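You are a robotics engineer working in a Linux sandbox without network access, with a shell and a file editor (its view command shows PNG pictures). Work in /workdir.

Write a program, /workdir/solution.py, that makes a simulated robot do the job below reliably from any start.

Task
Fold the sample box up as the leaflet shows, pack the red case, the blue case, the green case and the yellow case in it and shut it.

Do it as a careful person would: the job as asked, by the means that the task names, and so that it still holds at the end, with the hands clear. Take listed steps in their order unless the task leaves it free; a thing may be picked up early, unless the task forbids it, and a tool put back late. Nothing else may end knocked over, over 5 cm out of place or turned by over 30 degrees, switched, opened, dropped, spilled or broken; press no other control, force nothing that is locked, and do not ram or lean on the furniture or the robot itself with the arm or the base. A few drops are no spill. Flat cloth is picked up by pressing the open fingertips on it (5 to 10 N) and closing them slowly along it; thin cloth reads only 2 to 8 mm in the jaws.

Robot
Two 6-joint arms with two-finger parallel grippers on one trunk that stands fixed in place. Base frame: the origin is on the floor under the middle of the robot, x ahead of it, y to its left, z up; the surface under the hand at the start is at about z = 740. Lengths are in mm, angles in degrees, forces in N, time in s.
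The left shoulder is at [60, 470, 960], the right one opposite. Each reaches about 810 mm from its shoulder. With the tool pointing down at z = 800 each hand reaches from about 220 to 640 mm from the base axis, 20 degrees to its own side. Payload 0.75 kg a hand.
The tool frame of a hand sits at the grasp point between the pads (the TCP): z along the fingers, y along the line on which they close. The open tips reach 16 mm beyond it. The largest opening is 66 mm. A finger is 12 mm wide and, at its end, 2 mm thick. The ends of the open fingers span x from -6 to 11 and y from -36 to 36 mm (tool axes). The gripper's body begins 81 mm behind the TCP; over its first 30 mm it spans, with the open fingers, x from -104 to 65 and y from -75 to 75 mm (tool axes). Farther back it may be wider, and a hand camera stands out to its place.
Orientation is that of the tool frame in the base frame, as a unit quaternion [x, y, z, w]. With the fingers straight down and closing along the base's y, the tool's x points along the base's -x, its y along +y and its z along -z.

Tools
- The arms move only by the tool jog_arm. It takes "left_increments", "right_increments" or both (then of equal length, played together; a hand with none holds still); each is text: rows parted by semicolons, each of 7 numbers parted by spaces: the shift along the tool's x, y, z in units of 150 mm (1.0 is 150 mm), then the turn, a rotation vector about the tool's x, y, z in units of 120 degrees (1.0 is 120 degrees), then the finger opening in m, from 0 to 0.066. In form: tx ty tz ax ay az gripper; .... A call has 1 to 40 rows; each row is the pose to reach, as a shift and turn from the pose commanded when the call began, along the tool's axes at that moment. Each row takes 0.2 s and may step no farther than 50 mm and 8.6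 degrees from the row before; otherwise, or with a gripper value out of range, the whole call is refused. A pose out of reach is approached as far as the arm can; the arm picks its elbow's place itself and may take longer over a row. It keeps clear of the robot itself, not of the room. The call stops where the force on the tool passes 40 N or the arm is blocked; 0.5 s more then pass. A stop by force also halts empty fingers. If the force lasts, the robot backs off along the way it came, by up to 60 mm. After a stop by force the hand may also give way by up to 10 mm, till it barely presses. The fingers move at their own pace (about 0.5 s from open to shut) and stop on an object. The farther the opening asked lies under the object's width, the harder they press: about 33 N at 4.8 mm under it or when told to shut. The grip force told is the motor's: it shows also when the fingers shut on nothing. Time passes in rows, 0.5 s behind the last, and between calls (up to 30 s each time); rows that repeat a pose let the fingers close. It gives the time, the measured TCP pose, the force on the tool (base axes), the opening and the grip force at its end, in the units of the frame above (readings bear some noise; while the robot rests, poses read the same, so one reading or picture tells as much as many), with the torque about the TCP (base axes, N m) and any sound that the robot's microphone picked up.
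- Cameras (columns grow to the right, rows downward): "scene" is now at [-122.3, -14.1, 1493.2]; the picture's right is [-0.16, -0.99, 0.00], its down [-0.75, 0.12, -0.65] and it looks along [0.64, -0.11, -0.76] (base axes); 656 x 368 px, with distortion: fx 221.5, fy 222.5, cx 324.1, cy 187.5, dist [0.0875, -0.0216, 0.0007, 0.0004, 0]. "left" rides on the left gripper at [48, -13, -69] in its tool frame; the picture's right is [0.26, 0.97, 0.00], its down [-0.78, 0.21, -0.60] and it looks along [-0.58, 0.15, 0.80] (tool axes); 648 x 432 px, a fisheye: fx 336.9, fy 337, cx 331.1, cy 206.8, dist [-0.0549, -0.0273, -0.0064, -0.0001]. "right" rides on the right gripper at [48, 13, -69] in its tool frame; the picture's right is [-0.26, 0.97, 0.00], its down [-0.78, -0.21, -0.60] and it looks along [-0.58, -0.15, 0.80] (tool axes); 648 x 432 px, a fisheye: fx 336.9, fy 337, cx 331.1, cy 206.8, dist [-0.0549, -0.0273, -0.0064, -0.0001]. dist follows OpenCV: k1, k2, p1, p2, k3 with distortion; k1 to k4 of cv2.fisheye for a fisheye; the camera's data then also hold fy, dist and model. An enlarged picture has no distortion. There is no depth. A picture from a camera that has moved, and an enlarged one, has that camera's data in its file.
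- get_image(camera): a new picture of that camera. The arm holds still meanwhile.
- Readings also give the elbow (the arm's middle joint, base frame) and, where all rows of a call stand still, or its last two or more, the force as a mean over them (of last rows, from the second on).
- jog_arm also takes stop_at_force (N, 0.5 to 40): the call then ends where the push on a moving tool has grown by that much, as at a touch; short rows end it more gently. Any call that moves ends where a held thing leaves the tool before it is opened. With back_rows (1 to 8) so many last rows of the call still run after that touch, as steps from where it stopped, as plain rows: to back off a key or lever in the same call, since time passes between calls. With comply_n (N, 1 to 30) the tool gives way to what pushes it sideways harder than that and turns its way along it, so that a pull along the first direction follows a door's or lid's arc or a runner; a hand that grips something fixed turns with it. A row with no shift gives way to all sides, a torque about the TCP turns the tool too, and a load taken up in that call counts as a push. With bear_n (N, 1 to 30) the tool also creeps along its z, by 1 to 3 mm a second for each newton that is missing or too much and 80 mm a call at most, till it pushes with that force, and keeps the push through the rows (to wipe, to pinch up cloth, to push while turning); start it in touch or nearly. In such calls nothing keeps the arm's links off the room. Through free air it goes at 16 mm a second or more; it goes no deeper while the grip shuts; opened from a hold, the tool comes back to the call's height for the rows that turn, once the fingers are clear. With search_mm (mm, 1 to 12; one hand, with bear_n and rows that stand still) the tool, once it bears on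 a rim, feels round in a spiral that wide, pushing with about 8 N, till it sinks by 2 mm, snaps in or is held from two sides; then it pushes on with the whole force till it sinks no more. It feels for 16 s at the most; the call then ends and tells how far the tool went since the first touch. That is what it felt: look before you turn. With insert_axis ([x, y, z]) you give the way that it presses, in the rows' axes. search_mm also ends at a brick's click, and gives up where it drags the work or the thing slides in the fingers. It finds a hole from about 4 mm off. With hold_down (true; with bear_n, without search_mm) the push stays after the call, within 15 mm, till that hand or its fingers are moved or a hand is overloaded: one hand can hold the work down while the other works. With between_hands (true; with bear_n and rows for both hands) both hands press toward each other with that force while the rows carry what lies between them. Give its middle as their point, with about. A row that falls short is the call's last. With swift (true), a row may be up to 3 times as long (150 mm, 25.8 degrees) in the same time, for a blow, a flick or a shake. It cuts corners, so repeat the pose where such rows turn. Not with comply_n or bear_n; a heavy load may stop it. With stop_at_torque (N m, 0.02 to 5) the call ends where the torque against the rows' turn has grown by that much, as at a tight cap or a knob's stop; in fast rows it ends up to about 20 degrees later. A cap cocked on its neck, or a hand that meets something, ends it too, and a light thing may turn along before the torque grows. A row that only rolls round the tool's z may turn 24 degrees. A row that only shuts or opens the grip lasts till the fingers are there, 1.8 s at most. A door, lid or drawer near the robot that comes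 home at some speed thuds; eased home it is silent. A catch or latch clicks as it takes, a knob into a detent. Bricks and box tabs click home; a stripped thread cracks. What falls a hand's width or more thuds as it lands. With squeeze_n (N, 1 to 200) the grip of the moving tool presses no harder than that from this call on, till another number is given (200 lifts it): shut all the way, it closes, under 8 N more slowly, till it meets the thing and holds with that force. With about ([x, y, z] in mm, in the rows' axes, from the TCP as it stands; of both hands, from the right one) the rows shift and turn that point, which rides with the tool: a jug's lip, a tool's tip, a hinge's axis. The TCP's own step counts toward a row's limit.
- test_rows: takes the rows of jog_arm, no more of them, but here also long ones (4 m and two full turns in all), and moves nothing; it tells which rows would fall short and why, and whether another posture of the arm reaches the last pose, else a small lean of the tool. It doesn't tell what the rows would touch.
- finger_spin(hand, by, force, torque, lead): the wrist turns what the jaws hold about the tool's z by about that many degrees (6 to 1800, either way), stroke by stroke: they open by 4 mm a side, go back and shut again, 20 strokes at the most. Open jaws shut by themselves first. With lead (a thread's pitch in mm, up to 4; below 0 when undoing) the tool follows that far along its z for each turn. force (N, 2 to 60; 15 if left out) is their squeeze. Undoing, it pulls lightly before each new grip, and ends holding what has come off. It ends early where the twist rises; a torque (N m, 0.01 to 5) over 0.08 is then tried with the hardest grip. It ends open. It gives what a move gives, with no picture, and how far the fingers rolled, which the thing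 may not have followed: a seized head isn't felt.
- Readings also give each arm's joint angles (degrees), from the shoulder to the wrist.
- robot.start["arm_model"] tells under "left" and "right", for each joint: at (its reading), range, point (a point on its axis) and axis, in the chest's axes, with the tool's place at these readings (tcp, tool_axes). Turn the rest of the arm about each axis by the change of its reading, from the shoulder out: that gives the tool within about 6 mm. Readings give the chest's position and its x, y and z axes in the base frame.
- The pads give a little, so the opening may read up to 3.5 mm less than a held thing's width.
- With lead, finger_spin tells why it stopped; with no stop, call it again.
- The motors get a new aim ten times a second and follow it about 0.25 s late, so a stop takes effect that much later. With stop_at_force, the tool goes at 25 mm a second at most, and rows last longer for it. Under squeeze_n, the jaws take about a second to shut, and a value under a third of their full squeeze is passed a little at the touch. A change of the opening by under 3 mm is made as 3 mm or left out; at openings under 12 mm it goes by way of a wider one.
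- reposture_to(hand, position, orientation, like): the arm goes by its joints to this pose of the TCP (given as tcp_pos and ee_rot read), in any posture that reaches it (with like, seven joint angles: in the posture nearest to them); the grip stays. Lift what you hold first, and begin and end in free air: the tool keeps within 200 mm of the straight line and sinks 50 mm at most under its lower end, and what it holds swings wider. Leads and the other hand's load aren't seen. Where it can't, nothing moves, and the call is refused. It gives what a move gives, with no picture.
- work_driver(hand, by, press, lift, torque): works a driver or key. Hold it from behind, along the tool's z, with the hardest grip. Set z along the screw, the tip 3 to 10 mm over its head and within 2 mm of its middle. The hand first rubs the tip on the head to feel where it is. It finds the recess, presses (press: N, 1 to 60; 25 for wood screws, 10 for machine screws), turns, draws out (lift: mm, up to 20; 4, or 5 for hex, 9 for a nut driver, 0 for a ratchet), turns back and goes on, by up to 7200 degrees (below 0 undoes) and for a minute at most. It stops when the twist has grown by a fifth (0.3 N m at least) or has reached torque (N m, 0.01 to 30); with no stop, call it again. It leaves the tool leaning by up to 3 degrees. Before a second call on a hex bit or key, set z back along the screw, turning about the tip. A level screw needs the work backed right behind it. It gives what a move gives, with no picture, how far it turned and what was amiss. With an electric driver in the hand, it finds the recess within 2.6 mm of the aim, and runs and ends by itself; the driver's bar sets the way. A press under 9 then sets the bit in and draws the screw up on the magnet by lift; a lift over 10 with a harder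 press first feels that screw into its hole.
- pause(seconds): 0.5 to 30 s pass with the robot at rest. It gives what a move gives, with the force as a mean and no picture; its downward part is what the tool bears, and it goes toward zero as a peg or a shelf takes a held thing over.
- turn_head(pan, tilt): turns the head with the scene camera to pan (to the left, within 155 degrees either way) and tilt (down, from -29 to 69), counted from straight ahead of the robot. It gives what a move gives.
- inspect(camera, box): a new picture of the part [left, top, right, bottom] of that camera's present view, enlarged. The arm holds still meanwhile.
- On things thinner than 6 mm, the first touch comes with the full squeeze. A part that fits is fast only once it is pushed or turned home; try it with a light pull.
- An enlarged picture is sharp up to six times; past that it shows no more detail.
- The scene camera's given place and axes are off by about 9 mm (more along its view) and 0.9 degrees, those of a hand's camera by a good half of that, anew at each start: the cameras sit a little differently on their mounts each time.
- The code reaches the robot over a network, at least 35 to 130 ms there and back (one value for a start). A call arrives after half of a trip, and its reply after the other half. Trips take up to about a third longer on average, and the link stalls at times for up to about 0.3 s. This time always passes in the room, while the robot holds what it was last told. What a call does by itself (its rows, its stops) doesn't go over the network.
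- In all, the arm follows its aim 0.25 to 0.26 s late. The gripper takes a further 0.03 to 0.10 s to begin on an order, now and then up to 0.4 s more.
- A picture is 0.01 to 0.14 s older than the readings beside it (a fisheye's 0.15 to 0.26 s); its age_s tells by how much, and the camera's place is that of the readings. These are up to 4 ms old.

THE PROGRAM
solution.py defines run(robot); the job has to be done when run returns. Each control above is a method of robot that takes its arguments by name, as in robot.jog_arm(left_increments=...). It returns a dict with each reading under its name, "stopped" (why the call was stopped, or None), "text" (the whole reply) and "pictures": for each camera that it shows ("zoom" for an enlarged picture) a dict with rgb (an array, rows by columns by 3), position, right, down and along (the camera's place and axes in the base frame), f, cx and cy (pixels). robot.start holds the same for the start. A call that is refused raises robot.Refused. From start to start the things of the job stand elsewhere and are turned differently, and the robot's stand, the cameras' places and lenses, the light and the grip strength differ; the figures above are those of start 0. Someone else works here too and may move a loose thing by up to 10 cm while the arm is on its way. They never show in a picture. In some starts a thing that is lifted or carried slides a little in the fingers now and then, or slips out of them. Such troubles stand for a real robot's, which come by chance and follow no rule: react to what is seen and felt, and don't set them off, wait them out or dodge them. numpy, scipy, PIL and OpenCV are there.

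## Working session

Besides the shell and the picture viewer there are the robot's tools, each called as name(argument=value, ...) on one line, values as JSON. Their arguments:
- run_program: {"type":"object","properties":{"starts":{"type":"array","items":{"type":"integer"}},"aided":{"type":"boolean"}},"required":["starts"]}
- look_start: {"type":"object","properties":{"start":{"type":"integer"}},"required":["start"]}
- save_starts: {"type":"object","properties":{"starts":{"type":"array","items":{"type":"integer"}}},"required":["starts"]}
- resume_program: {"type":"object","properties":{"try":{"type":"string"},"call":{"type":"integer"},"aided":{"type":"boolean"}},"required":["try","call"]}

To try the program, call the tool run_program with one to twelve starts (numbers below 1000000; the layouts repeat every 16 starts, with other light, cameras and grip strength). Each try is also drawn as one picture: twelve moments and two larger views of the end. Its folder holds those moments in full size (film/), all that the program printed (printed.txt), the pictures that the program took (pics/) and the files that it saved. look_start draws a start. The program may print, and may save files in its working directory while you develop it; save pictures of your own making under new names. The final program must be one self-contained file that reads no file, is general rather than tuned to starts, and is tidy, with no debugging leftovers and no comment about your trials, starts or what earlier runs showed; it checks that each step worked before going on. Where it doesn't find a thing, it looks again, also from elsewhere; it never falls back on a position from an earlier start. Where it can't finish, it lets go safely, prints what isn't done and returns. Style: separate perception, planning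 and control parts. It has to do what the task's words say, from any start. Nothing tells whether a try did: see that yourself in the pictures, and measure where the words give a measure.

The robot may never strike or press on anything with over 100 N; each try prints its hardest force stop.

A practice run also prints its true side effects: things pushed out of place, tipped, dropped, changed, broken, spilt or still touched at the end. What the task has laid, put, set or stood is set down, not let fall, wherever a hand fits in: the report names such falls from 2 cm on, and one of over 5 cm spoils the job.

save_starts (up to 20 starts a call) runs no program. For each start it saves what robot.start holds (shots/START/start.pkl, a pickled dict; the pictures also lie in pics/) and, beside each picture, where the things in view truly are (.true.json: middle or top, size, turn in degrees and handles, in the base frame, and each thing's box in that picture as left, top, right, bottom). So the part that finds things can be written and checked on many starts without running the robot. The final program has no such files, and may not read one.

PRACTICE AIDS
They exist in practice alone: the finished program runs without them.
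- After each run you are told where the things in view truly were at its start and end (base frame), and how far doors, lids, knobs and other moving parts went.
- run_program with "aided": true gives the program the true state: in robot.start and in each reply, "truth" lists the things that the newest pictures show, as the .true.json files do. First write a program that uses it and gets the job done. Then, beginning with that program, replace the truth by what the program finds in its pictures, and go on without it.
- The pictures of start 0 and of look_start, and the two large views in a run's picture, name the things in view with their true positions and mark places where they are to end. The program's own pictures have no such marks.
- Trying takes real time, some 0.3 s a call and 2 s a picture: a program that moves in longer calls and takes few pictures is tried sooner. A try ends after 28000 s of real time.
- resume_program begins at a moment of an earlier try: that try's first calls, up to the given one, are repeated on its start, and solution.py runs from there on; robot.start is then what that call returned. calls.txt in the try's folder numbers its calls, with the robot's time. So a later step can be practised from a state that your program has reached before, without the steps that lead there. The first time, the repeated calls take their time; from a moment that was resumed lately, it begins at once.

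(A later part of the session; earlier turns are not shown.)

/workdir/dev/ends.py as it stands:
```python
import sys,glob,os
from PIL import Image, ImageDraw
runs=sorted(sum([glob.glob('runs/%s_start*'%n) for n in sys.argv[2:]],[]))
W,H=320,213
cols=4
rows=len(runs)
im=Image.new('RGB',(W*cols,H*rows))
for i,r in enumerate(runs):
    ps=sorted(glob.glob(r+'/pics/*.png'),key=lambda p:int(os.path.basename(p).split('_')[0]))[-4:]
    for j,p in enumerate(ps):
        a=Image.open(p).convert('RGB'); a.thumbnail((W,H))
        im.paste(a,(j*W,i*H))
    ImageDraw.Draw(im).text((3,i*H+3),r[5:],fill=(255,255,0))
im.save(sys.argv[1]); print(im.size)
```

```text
truly, parts that move: sample box wall top turns from 90 (shut) to 0 (open) degrees: -0 at the start, -0 to 98.2 on the way, 87.9 at the end; sample box inner wall turns from 90 (shut) to 0 (open) degrees: 0 at the start, 0 to 110.8 on the way, 91.2 at the end; sample box front wall turns from 90 (shut) to 0 (open) degrees: -0 at the start, -0.2 to 90.6 on the way, 89.3 at the end; sample box left front ear turns from 90 (shut) to 0 (open) degrees: -0 at the start, -23.5 to 139.4 on the way, 89.6 at the end; sample box left side turns from 90 (shut) to 0 (open) degrees: 0 at the start, 0 to 146.5 on the way, 89.5 at the end; sample box right front ear turns from 90 (shut) to 0 (open) degrees: -0 at the start, -22.1 to 137.9 on the way, 89.6 at the end; sample box back wall turns from 90 (shut) to 0 (open) degrees: -0 at the start, -0.2 to 90.6 on the way, 87.4 at the end; sample box right side turns from 90 (shut) to 0 (open) degrees: 0 at the start, 0 to 146 on the way, 90.1 at the end
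Done: looking round.
Measured: side+ 21 degrees.
Measured: side+ 84 degrees.
Done: side+.
Measured: side- 20 degrees.
Measured: side- 85 degrees.
Done: side-.
Measured: back ear+ 89 degrees.
Done: back ear+.
Measured: back ear- 93 degrees.
Done: back ear-.
Measured: front ear+ 80 degrees.
Done: front ear+.
Measured: front ear- 80 degrees.
Done: front ear-.
Measured: front -1, top 8, inner 6 degrees.
Measured: front 50, top 71, inner 5 degrees.
Measured: front 89, top 75, inner 101 degrees.
Measured: front 88, top 80, inner 99 degrees.
Done: front.
Done: red.
Done: blue.
Done: green.
Done: yellow.
Done: checking the cases.
Measured: wing- 25 degrees.
Measured: wing- 91 degrees.
Done: wing-.
Measured: wing+ 13 degrees.
Measured: wing+ 102 degrees.
Done: wing+.
Measured: flap 24 degrees.
Measured: flap 68 degrees.
Done: flap.
Done: checking the cases again.
Measured: back 4, lid 1, flap 65 degrees.
Measured: back 38, lid 4, flap 58 degrees.
Measured: back 88, lid 95, flap 125 degrees.
Done: lid.

start 30001: the program ran to its end; ended at 1444 s after 792 calls; force stops 1, the hardest at 40 N; side effects: none; picture: runs/155_start30001/film.png
truly, at the start (base frame, mm): sample box middle [341.0, -53.0, 741.0], turned -37.0 degrees; red case middle [380.0, -303.0, 749.0], turned -148.0 degrees; sample box inside top [342.0, -51.0, 743.0], turned -37.0 degrees; blue case middle [480.0, -312.0, 749.0], turned 79.0 degrees; green case middle [369.0, 307.0, 749.0], turned 86.0 degrees; yellow case middle [473.0, 311.0, 749.0], turned 93.0 degrees; sample box left back ear middle [309.0, 95.0, 741.0], turned to 0.0 degrees (shut 90.0, open 0.0); sample box front wall middle [281.0, -132.0, 741.0], turned to -0.0 degrees (shut 90.0, open 0.0); sample box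 wall top middle [266.0, -153.0, 741.0], turned to -0.0 degrees (shut 90.0, open 0.0); sample box inner wall middle [251.0, -173.0, 741.0], turned to 0.0 degrees (shut 90.0, open 0.0); sample box left side middle [249.0, 16.0, 741.0], turned to 0.0 degrees (shut 90.0, open 0.0); sample box right front ear middle [371.0, -203.0, 741.0], turned to -0.0 degrees (shut 90.0, open 0.0); sample box left lid wing middle [375.0, 167.0, 741.0], turned to 0.0 degrees (shut 90.0, open 0.0); sample box right side middle [432.0, -121.0, 741.0], turned to 0.0 degrees (shut 90.0, open 0.0); sample box back wall middle [400.0, 27.0, 741.0], turned to -0.0 degrees (shut 90.0, open 0.0); sample box left front ear middle [189.0, -66.0, 741.0], turned to -0.0 degrees (shut 90.0, open 0.0)
truly, at the end (base frame, mm): sample box middle [341.0, -35.0, 741.0], turned -14.0 degrees; red case middle [371.0, -72.0, 752.0], turned 166.0 degrees; blue case middle [296.0, -48.0, 752.0], turned 73.0 degrees; green case middle [386.0, -11.0, 752.0], turned 76.0 degrees; yellow case middle [310.0, 5.0, 752.0], turned 76.0 degrees; sample box wall top middle [323.0, -106.0, 787.0], turned to 90.0 degrees (shut 90.0, open 0.0); sample box front wall middle [322.0, -109.0, 764.0], turned to 89.3 degrees (shut 90.0, open 0.0); sample box inner wall middle [324.0, -102.0, 764.0], turned to 89.1 degrees (shut 90.0, open 0.0); sample box lid flap middle [325.0, -98.0, 765.0], turned to 85.9 degrees (shut 90.0, open 0.0); notebook middle [666.0, 540.0, 774.0], turned -95.0 degrees; sample box left back ear middle [294.0, 53.0, 764.0], turned to 89.5 degrees (shut 90.0, open 0.0)
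truly, parts that move: sample box left back ear turns from 90 (shut) to 0 (open) degrees: 0 at the start, -27.9 to 153.6 on the way, 89.5 at the end; sample box front wall turns from 90 (shut) to 0 (open) degrees: -0 at the start, -0.2 to 90.2 on the way, 89.3 at the end; sample box wall top turns from 90 (shut) to 0 (open) degrees: -0 at the start, -0 to 98 on the way, 90 at the end; sample box inner wall turns from 90 (shut) to 0 (open) degrees: 0 at the start, 0 to 110.6 on the way, 89.1 at the end; sample box left side turns from 90 (shut) to 0 (open) degrees: 0 at the start, 0 to 146.7 on the way, 89.4 at the end; sample box right front ear turns from 90 (shut) to 0 (open) degrees: -0 at the start, -15 to 142.5 on the way, 89.6 at the end; sample box left lid wing turns from 90 (shut) to 0 (open) degrees: 0 at the start, 0 to 159.4 on the way, 93.9 at the end; sample box right side turns from 90 (shut) to 0 (open) degrees: 0 at the start, 0 to 143.3 on the way, 89.4 at the end
Done: looking round.
Measured: side+ 18 degrees.
Measured: side+ 83 degrees.
Done: side+.
A move was cut short (stopped in row 3 (right hand): the force on the tool passed its limit at 40 N (the readings are from after the stop); the commanded pose is now the measured one).
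Measured: side- 1 degrees.
Measured: side- 18 degrees.
Measured: side- 85 degrees.
Done: side-.
Measured: back ear+ 92 degrees.
Done: back ear+.
Measured: back ear- 90 degrees.
Done: back ear-.
Measured: front ear+ 82 degrees.
Done: front ear+.
Measured: front ear- 81 degrees.
Done: front ear-.
Measured: front -0, top 11, inner 1 degrees.
Measured: front 50, top 69, inner 3 degrees.
Measured: front 88, top 77, inner 92 degrees.
Measured: front 88, top 86, inner 90 degrees.
Done: front.
Done: red.
Done: blue.
Done: green.
Done: yellow.
Done: checking the cases.
Measured: wing- 25 degrees.
Measured: wing- 94 degrees.
Done: wing-.
Measured: wing+ 28 degrees.
Measured: wing+ 102 degrees.
Done: wing+.
Measured: flap 27 degrees.
Measured: flap 65 degrees.
Done: flap.
Done: checking the cases again.
Measured: back 5, lid 0, flap 64 degrees.
Measured: back 39, lid 1, flap 60 degrees.
Measured: back 87, lid 95, flap 87 degrees.
Done: lid.

start 30002: the program ran to its end; ended at 1441 s after 779 calls; force stops 0; side effects: none; picture: runs/155_start30002/film.png
truly, at the start (base frame, mm): sample box middle [483.0, -17.0, 741.0], turned 19.0 degrees; red case middle [450.0, -264.0, 749.0], turned 104.0 degrees; sample box inside top [483.0, -15.0, 743.0], turned 19.0 degrees; blue case middle [598.0, -248.0, 749.0], turned -10.0 degrees; green case middle [405.0, 351.0, 749.0], turned 118.0 degrees; yellow case middle [551.0, 347.0, 749.0], turned -27.0 degrees; sample box left side middle [375.0, -54.0, 741.0], turned to 0.0 degrees (shut 90.0, open 0.0); sample box left front ear middle [409.0, -150.0, 741.0], turned to -0.0 degrees (shut 90.0, open 0.0); sample box left lid wing middle [321.0, 134.0, 741.0], turned to 0.0 degrees (shut 90.0, open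 0.0); sample box left back ear middle [343.0, 39.0, 741.0], turned to 0.0 degrees (shut 90.0, open 0.0); sample box lid middle [420.0, 166.0, 741.0], turned to 0.0 degrees (shut 90.0, open 0.0); sample box front wall middle [516.0, -111.0, 741.0], turned to -0.0 degrees (shut 90.0, open 0.0); sample box lid flap middle [390.0, 250.0, 741.0], turned to 0.0 degrees (shut 90.0, open 0.0); sample box wall top middle [524.0, -135.0, 741.0], turned to -0.0 degrees (shut 90.0, open 0.0); sample box back wall middle [451.0, 77.0, 741.0], turned to -0.0 degrees (shut 90.0, open 0.0); sample box inner wall middle [533.0, -159.0, 741.0], turned to 0.0 degrees (shut 90.0, open 0.0)
truly, at the end (base frame, mm): yellow case middle [334.0, 24.0, 752.0], turned -93.0 degrees; sample box wall top middle [370.0, -82.0, 787.0], turned to 88.5 degrees (shut 90.0, open 0.0); sample box front wall middle [370.0, -85.0, 764.0], turned to 89.3 degrees (shut 90.0, open 0.0); sample box inner wall middle [370.0, -78.0, 765.0], turned to 90.6 degrees (shut 90.0, open 0.0); sample box lid flap middle [370.0, -74.0, 765.0], turned to 85.8 degrees (shut 90.0, open 0.0); sample box back wall middle [377.0, 69.0, 764.0], turned to 87.3 degrees (shut 90.0, open 0.0)
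truly, parts that move: sample box left side turns from 90 (shut) to 0 (open) degrees: 0 at the start, 0 to 145.7 on the way, 89.2 at the end; sample box left front ear turns from 90 (shut) to 0 (open) degrees: -0 at the start, -21.5 to 140.8 on the way, 89.6 at the end; sample box left lid wing turns from 90 (shut) to 0 (open) degrees: 0 at the start, -0.1 to 161.2 on the way, 94.9 at the end; sample box left back ear turns from 90 (shut) to 0 (open) degrees: 0 at the start, -21.9 to 154.9 on the way, 89.4 at the end; sample box lid turns from 90 (shut) to 0 (open) degrees: 0 at the start, -1 to 93.8 on the way, 93.8 at the end; sample box front wall turns from 90 (shut) to 0 (open) degrees: -0 at the start, -0.2 to 90.6 on the way, 89.3 at the end; sample box lid flap turns from 90 (shut) to 0 (open) degrees: 0 at the start, 0 to 117.3 on the way, 85.8 at the end; sample box wall top turns from 90 (shut) to 0 (open) degrees: -0 at the start, -0 to 98.2 on the way, 88.5 at the end
Done: looking round.
Measured: side+ 19 degrees.
Measured: side+ 82 degrees.
Done: side+.
Measured: side- 21 degrees.
Measured: side- 84 degrees.
Done: side-.
Measured: back ear+ 90 degrees.
Done: back ear+.
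Measured: back ear- 91 degrees.
Done: back ear-.
Measured: front ear+ 82 degrees.
Done: front ear+.
Measured: front ear- 81 degrees.
Done: front ear-.
Measured: front -1, top 6, inner 9 degrees.
Measured: front 50, top 69, inner 7 degrees.
Measured: front 91, top 85, inner 93 degrees.
Measured: front 90, top 94, inner 84 degrees.
Done: front.
Done: red.
Done: blue.
Done: green.
Done: yellow.
Done: checking the cases.
Measured: wing- 23 degrees.
Measured: wing- 94 degrees.
Done: wing-.
Measured: wing+ 12 degrees.
Measured: wing+ 100 degrees.
Done: wing+.
Measured: flap 26 degrees.
Measured: flap 68 degrees.
Done: flap.
Done: checking the cases again.
Measured: back 5, lid 0, flap 65 degrees.
Measured: back 38, lid 3, flap 64 degrees.
Measured: back 88, lid 94, flap 78 degrees.
Done: lid.

start 30003: the program ran to its end; ended at 1567 s after 859 calls; force stops 0; side effects: none; picture: runs/155_start30003/film.png
truly, at the start (base frame, mm): sample box middle [318.0, -70.0, 741.0], turned 12.0 degrees; red case middle [396.0, -299.0, 749.0], turned 48.0 degrees; sample box inside top [317.0, -68.0, 743.0], turned 12.0 degrees; blue case middle [315.0, -323.0, 749.0], turned -133.0 degrees; green case middle [308.0, 295.0, 749.0], turned 113.0 degrees; yellow case middle [446.0, 325.0, 749.0], turned 104.0 degrees; sample box right lid wing middle [377.0, 144.0, 741.0], turned to 0.0 degrees (shut 90.0, open 0.0); sample box lid middle [276.0, 119.0, 741.0], turned to 0.0 degrees (shut 90.0, open 0.0); sample box back wall middle [296.0, 27.0, 741.0], turned to -0.0 degrees (shut 90.0, open 0.0); sample box right back ear middle [408.0, 51.0, 741.0], turned to 0.0 degrees (shut 90.0, open 0.0); sample box lid flap middle [257.0, 207.0, 741.0],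 turned to 0.0 degrees (shut 90.0, open 0.0); sample box left lid wing middle [174.0, 99.0, 741.0], turned to 0.0 degrees (shut 90.0, open 0.0); sample box left back ear middle [185.0, 2.0, 741.0], turned to 0.0 degrees (shut 90.0, open 0.0); sample box right side middle [429.0, -45.0, 741.0], turned to 0.0 degrees (shut 90.0, open 0.0); sample box front wall middle [339.0, -167.0, 741.0], turned to -0.0 degrees (shut 90.0, open 0.0); sample box wall top middle [345.0, -192.0, 741.0], turned to -0.0 degrees (shut 90.0, open 0.0)
truly, at the end (base frame, mm): sample box inside top [364.0, -75.0, 743.0], turned 6.0 degrees; yellow case middle [322.0, -51.0, 752.0], turned 96.0 degrees; sample box wall top middle [371.0, -150.0, 787.0], turned to 89.4 degrees (shut 90.0, open 0.0); sample box front wall middle [372.0, -153.0, 764.0], turned to 89.4 degrees (shut 90.0, open 0.0); sample box inner wall middle [371.0, -146.0, 764.0], turned to 89.7 degrees (shut 90.0, open 0.0); sample box lid flap middle [371.0, -142.0, 762.0], turned to 84.6 degrees (shut 90.0, open 0.0); sample box left side middle [273.0, -86.0, 764.0], turned to 91.3 degrees (shut 90.0, open 0.0); sample box left lid wing middle [279.0, -80.0, 766.0], turned to 96.6 degrees (shut 90.0, open 0.0); sample box lid middle [363.0, -70.0, 783.0], turned to 95.0 degrees (shut 90.0, open 0.0); notebook middle [666.0, 540.0, 774.0], turned -95.0 degrees
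truly, parts that move: sample box right lid wing turns from 90 (shut) to 0 (open) degrees: 0 at the start, 0 to 172 on the way, 101.1 at the end; sample box lid turns from 90 (shut) to 0 (open) degrees: 0 at the start, -0.8 to 95 on the way, 95 at the end; sample box back wall turns from 90 (shut) to 0 (open) degrees: -0 at the start, -0.4 to 90.6 on the way, 87.4 at the end; sample box right back ear turns from 90 (shut) to 0 (open) degrees: 0 at the start, -21.2 to 153.4 on the way, 89.4 at the end; sample box lid flap turns from 90 (shut) to 0 (open) degrees: 0 at the start, 0 to 113.3 on the way, 84.6 at the end; sample box left lid wing turns from 90 (shut) to 0 (open) degrees: 0 at the start, 0 to 162.4 on the way, 96.6 at the end; sample box left back ear turns from 90 (shut) to 0 (open) degrees: 0 at the start, -23.3 to 156.4 on the way, 89.5 at the end; sample box right side turns from 90 (shut) to 0 (open) degrees: 0 at the start, 0 to 143.8 on the way, 89.6 at the end
Done: looking round.
Measured: side+ 17 degrees.
Measured: side+ 83 degrees.
Done: side+.
Measured: side- 20 degrees.
Measured: side- 84 degrees.
Done: side-.
Measured: back ear+ 89 degrees.
Done: back ear+.
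Measured: back ear- 92 degrees.
Done: back ear-.
Measured: front ear+ 80 degrees.
Done: front ear+.
Measured: front ear- 83 degrees.
Done: front ear-.
Measured: front 0, top 7, inner 6 degrees.
Measured: front 57, top 6, inner 81 degrees.
Measured: front 88, top 84, inner 96 degrees.
Measured: front 88, top 92, inner 87 degrees.
Done: front.
Done: red.
Done: blue.
Done: green.
Done: yellow.
Done: checking the cases.
Measured: wing- 13 degrees.
Measured: wing- 88 degrees.
Measured: wing- 97 degrees.
Done: wing-.
Measured: wing+ 25 degrees.
Measured: wing+ 102 degrees.
Done: wing+.
Measured: flap 21 degrees.
Measured: flap 65 degrees.
Done: flap.
Done: checking the cases again.
Measured: back 5, lid 1, flap 63 degrees.
Measured: back 39, lid 2, flap 62 degrees.
Measured: back 88, lid 93, flap 69 degrees.
Done: lid.

start 30004: the program ran to its end; ended at 1443 s after 785 calls; force stops 0; side effects: none; picture: runs/155_start30004/film.png
truly, at the start (base frame, mm): sample box middle [324.0, -94.0, 741.0], turned 1.0 degrees; red case middle [441.0, -327.0, 749.0], turned -116.0 degrees; sample box inside top [324.0, -93.0, 743.0], turned 1.0 degrees; blue case middle [300.0, -313.0, 749.0], turned -54.0 degrees; green case middle [313.0, 262.0, 749.0], turned 141.0 degrees; yellow case middle [575.0, 270.0, 749.0], turned 176.0 degrees; sample box lid middle [319.0, 99.0, 741.0], turned to 0.0 degrees (shut 90.0, open 0.0); sample box back wall middle [322.0, 5.0, 741.0], turned to -0.0 degrees (shut 90.0, open 0.0); sample box right lid wing middle [423.0, 104.0, 741.0], turned to 0.0 degrees (shut 90.0, open 0.0); sample box right back ear middle [436.0, 7.0, 741.0], turned to 0.0 degrees (shut 90.0, open 0.0); sample box lid flap middle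 [317.0, 188.0, 741.0], turned to 0.0 degrees (shut 90.0, open 0.0); sample box left lid wing middle [215.0, 99.0, 741.0], turned to 0.0 degrees (shut 90.0, open 0.0); sample box left back ear middle [208.0, 1.0, 741.0], turned to 0.0 degrees (shut 90.0, open 0.0); sample box right side middle [438.0, -91.0, 741.0], turned to 0.0 degrees (shut 90.0, open 0.0); sample box front wall middle [327.0, -194.0, 741.0], turned to -0.0 degrees (shut 90.0, open 0.0); sample box wall top middle [328.0, -219.0, 741.0], turned to -0.0 degrees (shut 90.0, open 0.0)
truly, at the end (base frame, mm): yellow case middle [340.0, -19.0, 752.0], turned -176.0 degrees; sample box wall top middle [381.0, -124.0, 787.0], turned to 89.3 degrees (shut 90.0, open 0.0); sample box front wall middle [381.0, -128.0, 764.0], turned to 89.3 degrees (shut 90.0, open 0.0); sample box inner wall middle [380.0, -120.0, 764.0], turned to 89.8 degrees (shut 90.0, open 0.0); sample box lid flap middle [380.0, -116.0, 764.0], turned to 85.3 degrees (shut 90.0, open 0.0); sample box left side middle [286.0, -55.0, 764.0], turned to 89.5 degrees (shut 90.0, open 0.0); notebook middle [666.0, 540.0, 774.0], turned -95.0 degrees; sample box left lid wing middle [292.0, -50.0, 767.0], turned to 94.9 degrees (shut 90.0, open 0.0); sample box lid middle [377.0, -44.0, 784.0], turned to 94.4 degrees (shut 90.0, open 0.0)
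truly, parts that move: sample box lid turns from 90 (shut) to 0 (open) degrees: 0 at the start, -1 to 94.4 on the way, 94.4 at the end; sample box back wall turns from 90 (shut) to 0 (open) degrees: -0 at the start, -0.3 to 90.6 on the way, 87.4 at the end; sample box right lid wing turns from 90 (shut) to 0 (open) degrees: 0 at the start, 0 to 172 on the way, 101.3 at the end; sample box right back ear turns from 90 (shut) to 0 (open) degrees: 0 at the start, -27.6 to 154.4 on the way, 89.4 at the end; sample box lid flap turns from 90 (shut) to 0 (open) degrees: 0 at the start, 0 to 121.1 on the way, 85.3 at the end; sample box left lid wing turns from 90 (shut) to 0 (open) degrees: 0 at the start, 0 to 161.7 on the way, 94.9 at the end; sample box left back ear turns from 90 (shut) to 0 (open) degrees: 0 at the start, -24.5 to 155.7 on the way, 90.7 at the end; sample box right side turns from 90 (shut) to 0 (open) degrees: 0 at the start, 0 to 146.1 on the way, 91.3 at the end
Done: looking round.
Measured: side+ 19 degrees.
Measured: side+ 85 degrees.
Done: side+.
Measured: side- 19 degrees.
Measured: side- 85 degrees.
Done: side-.
Measured: back ear+ 92 degrees.
Done: back ear+.
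Measured: back ear- 93 degrees.
Done: back ear-.
Measured: front ear+ 81 degrees.
Done: front ear+.
Measured: front ear- 83 degrees.
Done: front ear-.
Measured: front 1, top 6, inner 6 degrees.
Measured: front 50, top 67, inner 9 degrees.
Measured: front 87, top 78, inner 101 degrees.
Measured: front 89, top 93, inner 85 degrees.
Done: front.
Done: red.
Done: blue.
Done: green.
Done: yellow.
Done: checking the cases.
Measured: wing- 25 degrees.
Measured: wing- 95 degrees.
Done: wing-.
Measured: wing+ 9 degrees.
Measured: wing+ 19 degrees.
Measured: wing+ 102 degrees.
Done: wing+.
Measured: flap 25 degrees.
Measured: flap 68 degrees.
Done: flap.
Done: checking the cases again.
Measured: back 4, lid 1, flap 67 degrees.
Measured: back 40, lid 0, flap 66 degrees.
Measured: back 88, lid 94, flap 74 degrees.
Done: lid.

start 30005: the program ran to its end; ended at 1842 s after 928 calls; force stops 1, the hardest at 40 N; side effects: none; picture: runs/155_start30005/film.png
truly, at the start (base frame, mm): sample box middle [351.0, -157.0, 741.0], turned 32.0 degrees; red case middle [304.0, -405.0, 749.0], turned 62.0 degrees; sample box inside top [350.0, -155.0, 743.0], turned 32.0 degrees; blue case middle [624.0, -335.0, 749.0], turned 89.0 degrees; green case middle [291.0, 227.0, 749.0], turned -54.0 degrees; yellow case middle [491.0, 348.0, 749.0], turned -16.0 degrees; sample box right lid wing middle [336.0, 65.0, 741.0], turned to 0.0 degrees (shut 90.0, open 0.0); sample box right back ear middle [396.0, -13.0, 741.0], turned to 0.0 degrees (shut 90.0, open 0.0); sample box lid middle [249.0, 7.0, 741.0], turned to -0.0 degrees (shut 90.0, open 0.0); sample box lid flap middle [202.0, 83.0, 741.0], turned to 0.0 degrees (shut 90.0, open 0.0); sample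 box back wall middle [299.0, -72.0, 741.0], turned to -0.0 degrees (shut 90.0, open 0.0); sample box right side middle [448.0, -96.0, 741.0], turned to 0.0 degrees (shut 90.0, open 0.0); sample box inner wall middle [431.0, -284.0, 741.0], turned to 0.0 degrees (shut 90.0, open 0.0); sample box wall top middle [417.0, -263.0, 741.0], turned to -0.0 degrees (shut 90.0, open 0.0); sample box left lid wing middle [159.0, -45.0, 741.0], turned to 0.0 degrees (shut 90.0, open 0.0); sample box front wall middle [404.0, -241.0, 741.0], turned to -0.0 degrees (shut 90.0, open 0.0)
truly, at the end (base frame, mm): yellow case middle [366.0, -64.0, 752.0], turned -169.0 degrees; sample box wall top middle [424.0, -157.0, 787.0], turned to 86.1 degrees (shut 90.0, open 0.0); sample box front wall middle [425.0, -161.0, 764.0], turned to 89.4 degrees (shut 90.0, open 0.0); sample box inner wall middle [423.0, -154.0, 765.0], turned to 92.9 degrees (shut 90.0, open 0.0); sample box lid flap middle [422.0, -149.0, 765.0], turned to 85.5 degrees (shut 90.0, open 0.0); sample box left side middle [320.0, -103.0, 764.0], turned to 90.1 degrees (shut 90.0, open 0.0); sample box left lid wing middle [326.0, -97.0, 768.0], turned to 97.1 degrees (shut 90.0, open 0.0); sample box lid middle [409.0, -78.0, 785.0], turned to 94.1 degrees (shut 90.0, open 0.0)
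truly, parts that move: sample box right lid wing turns from 90 (shut) to 0 (open) degrees: 0 at the start, 0 to 172 on the way, 101.2 at the end; sample box right back ear turns from 90 (shut) to 0 (open) degrees: 0 at the start, -22.9 to 155.1 on the way, 89.5 at the end; sample box lid turns from 90 (shut) to 0 (open) degrees: -0 at the start, -1 to 94.1 on the way, 94.1 at the end; sample box lid flap turns from 90 (shut) to 0 (open) degrees: 0 at the start, 0 to 119.7 on the way, 85.5 at the end; sample box back wall turns from 90 (shut) to 0 (open) degrees: -0 at the start, -0.8 to 90.6 on the way, 87.4 at the end; sample box right side turns from 90 (shut) to 0 (open) degrees: 0 at the start, 0 to 146.2 on the way, 89.4 at the end; sample box inner wall turns from 90 (shut) to 0 (open) degrees: 0 at the start, -1.2 to 119.8 on the way, 92.9 at the end; sample box wall top turns from 90 (shut) to 0 (open) degrees: -0 at the start, -0 to 88 on the way, 86.1 at the end
Done: looking round.
Measured: side+ 20 degrees.
Measured: side+ 85 degrees.
Done: side+.
Measured: side- 19 degrees.
A move was cut short (stopped in row 3 (left hand): the force on the tool passed its limit at 40 N (the readings are from after the stop); the commanded pose is now the measured one).
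Measured: side- 20 degrees.
Measured: side- 87 degrees.
Done: side-.
Measured: back ear+ 88 degrees.
Done: back ear+.
A move was cut short (stopped in row 15 (left hand): the held thing left the tool; the commanded pose is now the measured one).
Measured: back ear- -15 degrees.
Measured: back ear- 94 degrees.
Done: back ear-.
Measured: front ear+ 83 degrees.
Done: front ear+.
Measured: front ear- 81 degrees.
Done: front ear-.
Measured: front 1, top 2, inner 9 degrees.
Measured: front 57, top 0, inner 83 degrees.
A move was cut short (stopped in row 4 (right hand): the arm was blocked; the commanded pose is now the measured one).
Measured: front 53, top 10, inner 73 degrees.
A move was cut short (stopped in row 4 (right hand): the arm was blocked; the commanded pose is now the measured one).
Measured: front 52, top 11, inner 80 degrees.
Measured: front 41, top 42, inner 63 degrees.
Measured: front 87, top 70, inner 97 degrees.
Measured: front 88, top 90, inner 90 degrees.
Done: front.
Done: red.
Done: blue.
Done: green.
Done: yellow.
Done: checking the cases.
Measured: wing- 24 degrees.
Measured: wing- 96 degrees.
Done: wing-.
Measured: wing+ 25 degrees.
Measured: wing+ 101 degrees.
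Done: wing+.
Measured: flap 22 degrees.
Measured: flap 69 degrees.
Done: flap.
Done: checking the cases again.
Measured: back 5, lid 0, flap 67 degrees.
Measured: back 40, lid 0, flap 57 degrees.
Measured: back 92, lid 91, flap 79 degrees.
Done: lid.

start 30008: the program ran to its end; ended at 1505 s after 770 calls; force stops 0; side effects: none; picture: runs/155_start30008/film.png
truly, at the start (base frame, mm): sample box middle [363.0, -74.0, 741.0], turned -17.0 degrees; red case middle [429.0, -392.0, 749.0], turned -37.0 degrees; sample box inside top [364.0, -73.0, 743.0], turned -17.0 degrees; blue case middle [541.0, -288.0, 749.0], turned -83.0 degrees; green case middle [338.0, 269.0, 749.0], turned 90.0 degrees; yellow case middle [564.0, 254.0, 749.0], turned -135.0 degrees; sample box right front ear middle [444.0, -204.0, 741.0], turned to -0.0 degrees (shut 90.0, open 0.0); sample box back wall middle [391.0, 21.0, 741.0], turned to -0.0 degrees (shut 90.0, open 0.0); sample box left back ear middle [282.0, 53.0, 741.0], turned to 0.0 degrees (shut 90.0, open 0.0); sample box left lid wing middle [319.0, 143.0, 741.0], turned to 0.0 degrees (shut 90.0, open 0.0); sample box lid middle [418.0, 111.0, 741.0], turned to 0.0 degrees (shut 90.0, open 0.0); sample box inner wall middle [320.0, -219.0, 741.0], turned to 0.0 degrees (shut 90.0, open 0.0); sample box wall top middle [328.0, -194.0, 741.0], turned to -0.0 degrees (shut 90.0, open 0.0); sample box front wall middle [335.0, -169.0, 741.0], turned to -0.0 degrees (shut 90.0, open 0.0); sample box left side middle [254.0, -42.0, 741.0], turned to 0.0 degrees (shut 90.0, open 0.0); sample box right side middle [473.0, -107.0, 741.0], turned to 0.0 degrees (shut 90.0, open 0.0)
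truly, at the end (base frame, mm): sample box middle [364.0, -17.0, 741.0], turned -1.0 degrees; red case middle [403.0, -41.0, 752.0], turned -1.0 degrees; sample box inside top [364.0, -15.0, 743.0], turned -1.0 degrees; blue case middle [325.0, -44.0, 752.0], turned -1.0 degrees; green case middle [403.0, 12.0, 752.0], turned 88.0 degrees; yellow case middle [326.0, 17.0, 752.0], turned 179.0 degrees; sample box wall top middle [363.0, -90.0, 787.0], turned to 89.7 degrees (shut 90.0, open 0.0); sample box front wall middle [363.0, -94.0, 764.0], turned to 89.3 degrees (shut 90.0, open 0.0); sample box inner wall middle [363.0, -86.0, 764.0], turned to 89.4 degrees (shut 90.0, open 0.0); sample box lid flap middle [363.0, -82.0, 762.0], turned to 84.6 degrees (shut 90.0, open 0.0); sample box left back ear middle [299.0, 58.0, 764.0], turned to 89.4 degrees (shut 90.0, open 0.0); sample box back wall middle [365.0, 61.0, 764.0], turned to 87.4 degrees (shut 90.0, open 0.0)
truly, parts that move: sample box right front ear turns from 90 (shut) to 0 (open) degrees: -0 at the start, -25.5 to 139.7 on the way, 89.6 at the end; sample box back wall turns from 90 (shut) to 0 (open) degrees: -0 at the start, -0.7 to 90.6 on the way, 87.4 at the end; sample box left back ear turns from 90 (shut) to 0 (open) degrees: 0 at the start, -27.9 to 153.3 on the way, 89.4 at the end; sample box left lid wing turns from 90 (shut) to 0 (open) degrees: 0 at the start, 0 to 159.9 on the way, 94.2 at the end; sample box lid turns from 90 (shut) to 0 (open) degrees: 0 at the start, -0.9 to 95 on the way, 95 at the end; sample box inner wall turns from 90 (shut) to 0 (open) degrees: 0 at the start, -0.1 to 109.9 on the way, 89.4 at the end; sample box wall top turns from 90 (shut) to 0 (open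) degrees: -0 at the start, -0 to 97.8 on the way, 89.7 at the end; sample box front wall turns from 90 (shut) to 0 (open) degrees: -0 at the start, -0.2 to 90.6 on the way, 89.3 at the end
Done: looking round.
Measured: side+ 17 degrees.
Measured: side+ 85 degrees.
Done: side+.
Measured: side- 19 degrees.
Measured: side- 85 degrees.
Done: side-.
Measured: back ear+ 92 degrees.
Done: back ear+.
Measured: back ear- 92 degrees.
Done: back ear-.
Measured: front ear+ 82 degrees.
Done: front ear+.
Measured: front ear- 80 degrees.
Done: front ear-.
Measured: front -0, top 6, inner 7 degrees.
Measured: front 50, top 71, inner 6 degrees.
Measured: front 90, top 87, inner 89 degrees.
Measured: front 89, top 93, inner 83 degrees.
Done: front.
Done: red.
Done: blue.
Done: green.
Done: yellow.
Done: checking the cases.
Measured: wing- 26 degrees.
Measured: wing- 94 degrees.
Done: wing-.
Measured: wing+ 26 degrees.
Measured: wing+ 102 degrees.
Done: wing+.
Measured: flap 24 degrees.
Measured: flap 63 degrees.
Done: flap.
Done: checking the cases again.
Measured: back 4, lid 0, flap 62 degrees.
Measured: back 37, lid 4, flap 61 degrees.
Measured: back 89, lid 95, flap 90 degrees.
Done: lid.

start 30009: the program ran to its end; ended at 1714 s after 948 calls; force stops 1, the hardest at 40 N; side effects: none; picture: runs/155_start30009/film.png
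truly, at the start (base frame, mm): sample box middle [451.0, 26.0, 741.0], turned 5.0 degrees; red case middle [479.0, -271.0, 749.0], turned -61.0 degrees; sample box inside top [451.0, 28.0, 743.0], turned 5.0 degrees; blue case middle [523.0, -348.0, 749.0], turned -63.0 degrees; green case middle [418.0, 445.0, 749.0], turned 20.0 degrees; yellow case middle [337.0, 381.0, 749.0], turned -50.0 degrees; sample box lid middle [436.0, 219.0, 741.0], turned to 0.0 degrees (shut 90.0, open 0.0); sample box lid flap middle [429.0, 308.0, 741.0], turned to 0.0 degrees (shut 90.0, open 0.0); sample box left front ear middle [345.0, -84.0, 741.0], turned to -0.0 degrees (shut 90.0, open 0.0); sample box left lid wing middle [332.0, 214.0, 741.0], turned to 0.0 degrees (shut 90.0, open 0.0); sample box right lid wing middle [539.0, 230.0, 741.0], turned to 0.0 degrees (shut 90.0, open 0.0); sample box back wall middle [443.0, 125.0, 741.0], turned to -0.0 degrees (shut 90.0, open 0.0); sample box left side middle [337.0, 17.0, 741.0], turned to 0.0 degrees (shut 90.0, open 0.0); sample box wall top middle [461.0, -98.0, 741.0], turned to -0.0 degrees (shut 90.0, open 0.0); sample box front wall middle [459.0, -73.0, 741.0], turned to -0.0 degrees (shut 90.0, open 0.0); sample box inner wall middle [463.0, -124.0, 741.0], turned to 0.0 degrees (shut 90.0, open 0.0)
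truly, at the end (base frame, mm): yellow case middle [331.0, 6.0, 752.0], turned -81.0 degrees; sample box wall top middle [380.0, -95.0, 787.0], turned to 87.8 degrees (shut 90.0, open 0.0); sample box front wall middle [381.0, -99.0, 764.0], turned to 89.3 degrees (shut 90.0, open 0.0); sample box inner wall middle [380.0, -91.0, 765.0], turned to 91.3 degrees (shut 90.0, open 0.0); sample box lid flap middle [379.0, -87.0, 767.0], turned to 86.5 degrees (shut 90.0, open 0.0); sample box back wall middle [358.0, 54.0, 764.0], turned to 87.3 degrees (shut 90.0, open 0.0)
truly, parts that move: sample box lid turns from 90 (shut) to 0 (open) degrees: 0 at the start, -1 to 93.1 on the way, 93.1 at the end; sample box lid flap turns from 90 (shut) to 0 (open) degrees: 0 at the start, 0 to 116.8 on the way, 86.5 at the end; sample box left front ear turns from 90 (shut) to 0 (open) degrees: -0 at the start, -18.5 to 139.2 on the way, 89.6 at the end; sample box left lid wing turns from 90 (shut) to 0 (open) degrees: 0 at the start, 0 to 160.8 on the way, 94.5 at the end; sample box right lid wing turns from 90 (shut) to 0 (open) degrees: 0 at the start, 0 to 172 on the way, 101.3 at the end; sample box back wall turns from 90 (shut) to 0 (open) degrees: -0 at the start, -0.8 to 90.6 on the way, 87.3 at the end; sample box left side turns from 90 (shut) to 0 (open) degrees: 0 at the start, 0 to 144.5 on the way, 89.1 at the end; sample box wall top turns from 90 (shut) to 0 (open) degrees: -0 at the start, -0 to 97.2 on the way, 87.8 at the end
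Done: looking round.
Measured: side+ 2 degrees.
Measured: side+ 5 degrees.
Measured: side+ 20 degrees.
Measured: side+ 82 degrees.
Done: side+.
Measured: side- 22 degrees.
Measured: side- 84 degrees.
Done: side-.
Measured: back ear+ 89 degrees.
Done: back ear+.
Measured: back ear- 93 degrees.
Done: back ear-.
Measured: front ear+ 81 degrees.
Done: front ear+.
Measured: front ear- 81 degrees.
Done: front ear-.
Measured: front -0, top 6, inner 6 degrees.
Measured: front 49, top 72, inner 5 degrees.
Measured: front 52, top 57, inner 60 degrees.
Measured: front 90, top 93, inner 86 degrees.
Measured: front 88, top 90, inner 87 degrees.
Done: front.
Done: red.
Done: blue.
A move was cut short (stopped in row 6 (left hand): the held thing left the tool; the commanded pose is now the measured one).
Done: green.
Done: yellow.
Done: checking the cases.
Measured: wing- 25 degrees.
Measured: wing- 94 degrees.
Done: wing-.
Measured: wing+ 9 degrees.
A move was cut short (stopped in row 17 (left hand): the force on the tool passed its limit at 40 N (the readings are from after the stop); the commanded pose is now the measured one).
Measured: wing+ 8 degrees.
Measured: wing+ 16 degrees.
Measured: wing+ 100 degrees.
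Done: wing+.
Measured: flap 19 degrees.
Measured: flap 66 degrees.
Done: flap.
Done: checking the cases again.
Measured: back 5, lid 0, flap 65 degrees.
Measured: back 39, lid 2, flap 61 degrees.
Measured: back 89, lid 92, flap 90 degrees.
Done: lid.

start 30011: the program ran to its end; ended at 1503 s after 804 calls; force stops 0; side effects: none; picture: runs/155_start30011/film.png
truly, at the start (base frame, mm): sample box middle [347.0, -36.0, 741.0], turned 10.0 degrees; red case middle [458.0, -371.0, 749.0], turned 8.0 degrees; sample box inside top [347.0, -34.0, 743.0], turned 10.0 degrees; blue case middle [447.0, -263.0, 749.0], turned 149.0 degrees; green case middle [378.0, 417.0, 749.0], turned -119.0 degrees; yellow case middle [435.0, 279.0, 749.0], turned 129.0 degrees; sample box lid middle [313.0, 154.0, 741.0], turned to 0.0 degrees (shut 90.0, open 0.0); sample box back wall middle [329.0, 62.0, 741.0], turned to -0.0 degrees (shut 90.0, open 0.0); sample box right lid wing middle [415.0, 176.0, 741.0], turned to 0.0 degrees (shut 90.0, open 0.0); sample box right back ear middle [442.0, 81.0, 741.0], turned to 0.0 degrees (shut 90.0, open 0.0); sample box left lid wing middle [210.0, 139.0, 741.0], turned to 0.0 degrees (shut 90.0, open 0.0); sample box left back ear middle [217.0, 41.0, 741.0], turned to 0.0 degrees (shut 90.0, open 0.0); sample box lid flap middle [297.0, 242.0, 741.0], turned to 0.0 degrees (shut 90.0, open 0.0); sample box right side middle [459.0, -16.0, 741.0], turned to 0.0 degrees (shut 90.0, open 0.0); sample box front wall middle [365.0, -134.0, 741.0], turned to -0.0 degrees (shut 90.0, open 0.0); sample box wall top middle [369.0, -159.0, 741.0], turned to -0.0 degrees (shut 90.0, open 0.0)
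truly, at the end (base frame, mm): yellow case middle [296.0, -38.0, 752.0], turned 94.0 degrees; sample box wall top middle [342.0, -141.0, 787.0], turned to 88.4 degrees (shut 90.0, open 0.0); sample box front wall middle [342.0, -144.0, 764.0], turned to 89.3 degrees (shut 90.0, open 0.0); sample box inner wall middle [342.0, -137.0, 765.0], turned to 90.7 degrees (shut 90.0, open 0.0); sample box lid flap middle [342.0, -133.0, 768.0], turned to 86.6 degrees (shut 90.0, open 0.0); sample box lid middle [337.0, -61.0, 786.0], turned to 92.9 degrees (shut 90.0, open 0.0); sample box left side middle [246.0, -74.0, 764.0], turned to 89.1 degrees (shut 90.0, open 0.0); sample box left lid wing middle [251.0, -69.0, 769.0], turned to 93.7 degrees (shut 90.0, open 0.0); notebook middle [666.0, 540.0, 774.0], turned -95.0 degrees; sample box right lid wing middle [420.0, -58.0, 769.0], turned to 101.4 degrees (shut 90.0, open 0.0)
truly, parts that move: sample box lid turns from 90 (shut) to 0 (open) degrees: 0 at the start, -0.8 to 92.9 on the way, 92.9 at the end; sample box back wall turns from 90 (shut) to 0 (open) degrees: -0 at the start, -0.2 to 90.6 on the way, 87.2 at the end; sample box right lid wing turns from 90 (shut) to 0 (open) degrees: 0 at the start, 0 to 172 on the way, 101.4 at the end; sample box right back ear turns from 90 (shut) to 0 (open) degrees: 0 at the start, -22.1 to 153.9 on the way, 89.4 at the end; sample box left lid wing turns from 90 (shut) to 0 (open) degrees: 0 at the start, 0 to 159.2 on the way, 93.7 at the end; sample box left back ear turns from 90 (shut) to 0 (open) degrees: 0 at the start, -24.7 to 156 on the way, 91.2 at the end; sample box lid flap turns from 90 (shut) to 0 (open) degrees: 0 at the start, 0 to 115.8 on the way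, 86.6 at the end; sample box right side turns from 90 (shut) to 0 (open) degrees: 0 at the start, 0 to 144.1 on the way, 91.3 at the end
Done: looking round.
Measured: side+ 20 degrees.
Measured: side+ 83 degrees.
Done: side+.
Measured: side- 19 degrees.
Measured: side- 85 degrees.
Done: side-.
Measured: back ear+ 91 degrees.
Done: back ear+.
Measured: back ear- 93 degrees.
Done: back ear-.
Measured: front ear+ 83 degrees.
Done: front ear+.
Measured: front ear- 79 degrees.
Done: front ear-.
Measured: front -1, top 5, inner 9 degrees.
Measured: front 50, top 78, inner 0 degrees.
Measured: front 91, top 90, inner 88 degrees.
Measured: front 90, top 99, inner 79 degrees.
Done: front.
Done: red.
Done: blue.
Done: green.
Done: yellow.
Done: checking the cases.
Measured: wing- 26 degrees.
Measured: wing- 94 degrees.
Done: wing-.
Measured: wing+ 16 degrees.
Measured: wing+ 101 degrees.
Done: wing+.
Measured: flap 22 degrees.
Measured: flap 66 degrees.
Done: flap.
Done: checking the cases again.
Measured: back 6, lid 1, flap 62 degrees.
Measured: back 38, lid 3, flap 60 degrees.
Measured: back 88, lid 93, flap 75 degrees.
Done: lid.

start 30014: the program ran to its end; ended at 1550 s after 847 calls; force stops 4, the hardest at 46 N; side effects: none; picture: runs/155_start30014/film.png
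truly, at the start (base frame, mm): sample box middle [399.0, 67.0, 741.0], turned 13.0 degrees; red case middle [485.0, -226.0, 749.0], turned -149.0 degrees; sample box inside top [399.0, 68.0, 743.0], turned 13.0 degrees; blue case middle [599.0, -217.0, 749.0], turned 70.0 degrees; green case middle [741.0, 383.0, 749.0], turned 92.0 degrees; yellow case middle [542.0, 337.0, 749.0], turned 125.0 degrees; sample box left front ear middle [310.0, -57.0, 741.0], turned to -0.0 degrees (shut 90.0, open 0.0); sample box right lid wing middle [458.0, 281.0, 741.0], turned to 0.0 degrees (shut 90.0, open 0.0); sample box lid middle [357.0, 255.0, 741.0], turned to 0.0 degrees (shut 90.0, open 0.0); sample box inner wall middle [432.0, -80.0, 741.0], turned to 0.0 degrees (shut 90.0, open 0.0); sample box wall top middle [426.0, -55.0, 741.0], turned to -0.0 degrees (shut 90.0, open 0.0); sample box front wall middle [421.0, -30.0, 741.0], turned to -0.0 degrees (shut 90.0, open 0.0); sample box right back ear middle [489.0, 188.0, 741.0], turned to 0.0 degrees (shut 90.0, open 0.0); sample box lid flap middle [337.0, 343.0, 741.0], turned to 0.0 degrees (shut 90.0, open 0.0); sample box back wall middle [377.0, 164.0, 741.0], turned to -0.0 degrees (shut 90.0, open 0.0); sample box left side middle [288.0, 42.0, 741.0], turned to 0.0 degrees (shut 90.0, open 0.0)
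truly, at the end (base frame, mm): sample box middle [371.0, -13.0, 741.0], turned 4.0 degrees; yellow case middle [334.0, 18.0, 752.0], turned 96.0 degrees; sample box wall top middle [376.0, -86.0, 787.0], turned to 89.3 degrees (shut 90.0, open 0.0); sample box front wall middle [376.0, -90.0, 764.0], turned to 89.3 degrees (shut 90.0, open 0.0); sample box inner wall middle [376.0, -82.0, 764.0], turned to 89.8 degrees (shut 90.0, open 0.0); sample box lid flap middle [375.0, -78.0, 768.0], turned to 86.5 degrees (shut 90.0, open 0.0); sample box back wall middle [365.0, 65.0, 764.0], turned to 87.2 degrees (shut 90.0, open 0.0)
truly, parts that move: sample box left front ear turns from 90 (shut) to 0 (open) degrees: -0 at the start, -27.9 to 143.3 on the way, 89.6 at the end; sample box right lid wing turns from 90 (shut) to 0 (open) degrees: 0 at the start, 0 to 169.9 on the way, 99.3 at the end; sample box lid turns from 90 (shut) to 0 (open) degrees: 0 at the start, -0.9 to 93 on the way, 93 at the end; sample box inner wall turns from 90 (shut) to 0 (open) degrees: 0 at the start, -0.1 to 110.2 on the way, 89.8 at the end; sample box wall top turns from 90 (shut) to 0 (open) degrees: -0 at the start, -0.1 to 97.9 on the way, 89.3 at the end; sample box front wall turns from 90 (shut) to 0 (open) degrees: -0 at the start, -0.2 to 90.6 on the way, 89.3 at the end; sample box right back ear turns from 90 (shut) to 0 (open) degrees: 0 at the start, -26.2 to 157.1 on the way, 89.4 at the end; sample box lid flap turns from 90 (shut) to 0 (open) degrees: 0 at the start, 0 to 115.3 on the way, 86.5 at the end
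Done: looking round.
A move was cut short (stopped in row 6 (left hand): the force on the tool passed its limit at 42 N (the readings are from after the stop); the commanded pose is now the measured one).
Measured: side+ 18 degrees.
Measured: side+ 84 degrees.
Done: side+.
Measured: side- 2 degrees.
A move was cut short (stopped in row 12 (left hand): the force on the tool passed its limit at 40 N (the readings are from after the stop); the commanded pose is now the measured one).
Measured: side- 6 degrees.
Measured: side- 16 degrees.
Measured: side- 86 degrees.
Done: side-.
Measured: back ear+ 93 degrees.
Done: back ear+.
Measured: back ear- 92 degrees.
Done: back ear-.
Measured: front ear+ 81 degrees.
Done: front ear+.
Measured: front ear- 83 degrees.
Done: front ear-.
Measured: front -0, top 9, inner 4 degrees.
Measured: front 49, top 65, inner 17 degrees.
Measured: front 90, top 91, inner 88 degrees.
Measured: front 89, top 98, inner 80 degrees.
Done: front.
Done: red.
Done: blue.
Done: green.
Done: yellow.
Done: checking the cases.
A move was cut short (stopped in row 7 (left hand): the force on the tool passed its limit at 43 N (the readings are from after the stop); the commanded pose is now the measured one).
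Measured: wing- 2 degrees.
A move was cut short (stopped in row 3 (left hand): the force on the tool passed its limit at 46 N (the readings are from after the stop); the commanded pose is now the measured one).
Measured: wing- 2 degrees.
Measured: wing- 25 degrees.
Measured: wing- 95 degrees.
Done: wing-.
Measured: wing+ 8 degrees.
Measured: wing+ 17 degrees.
Measured: wing+ 100 degrees.
Done: wing+.
Measured: flap 22 degrees.
Measured: flap 66 degrees.
Done: flap.
Done: checking the cases again.
Measured: back 6, lid 1, flap 65 degrees.
Measured: back 39, lid 2, flap 65 degrees.
Measured: back 88, lid 93, flap 78 degrees.
Done: lid.
```

```bash
cd /workdir && cmp solution.py built_155.py && echo same && grep -c '# dev' solution.py; python3 -m py_compile solution.py && echo compiles; timeout 120 python3 dev/ends.py /tmp/x.png 155; ls -la /tmp/x.png
```

```text
same
0
compiles
(1280, 2556)
-rw-r--r-- 1 agent agent 3497220 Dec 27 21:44 /tmp/x.png
```

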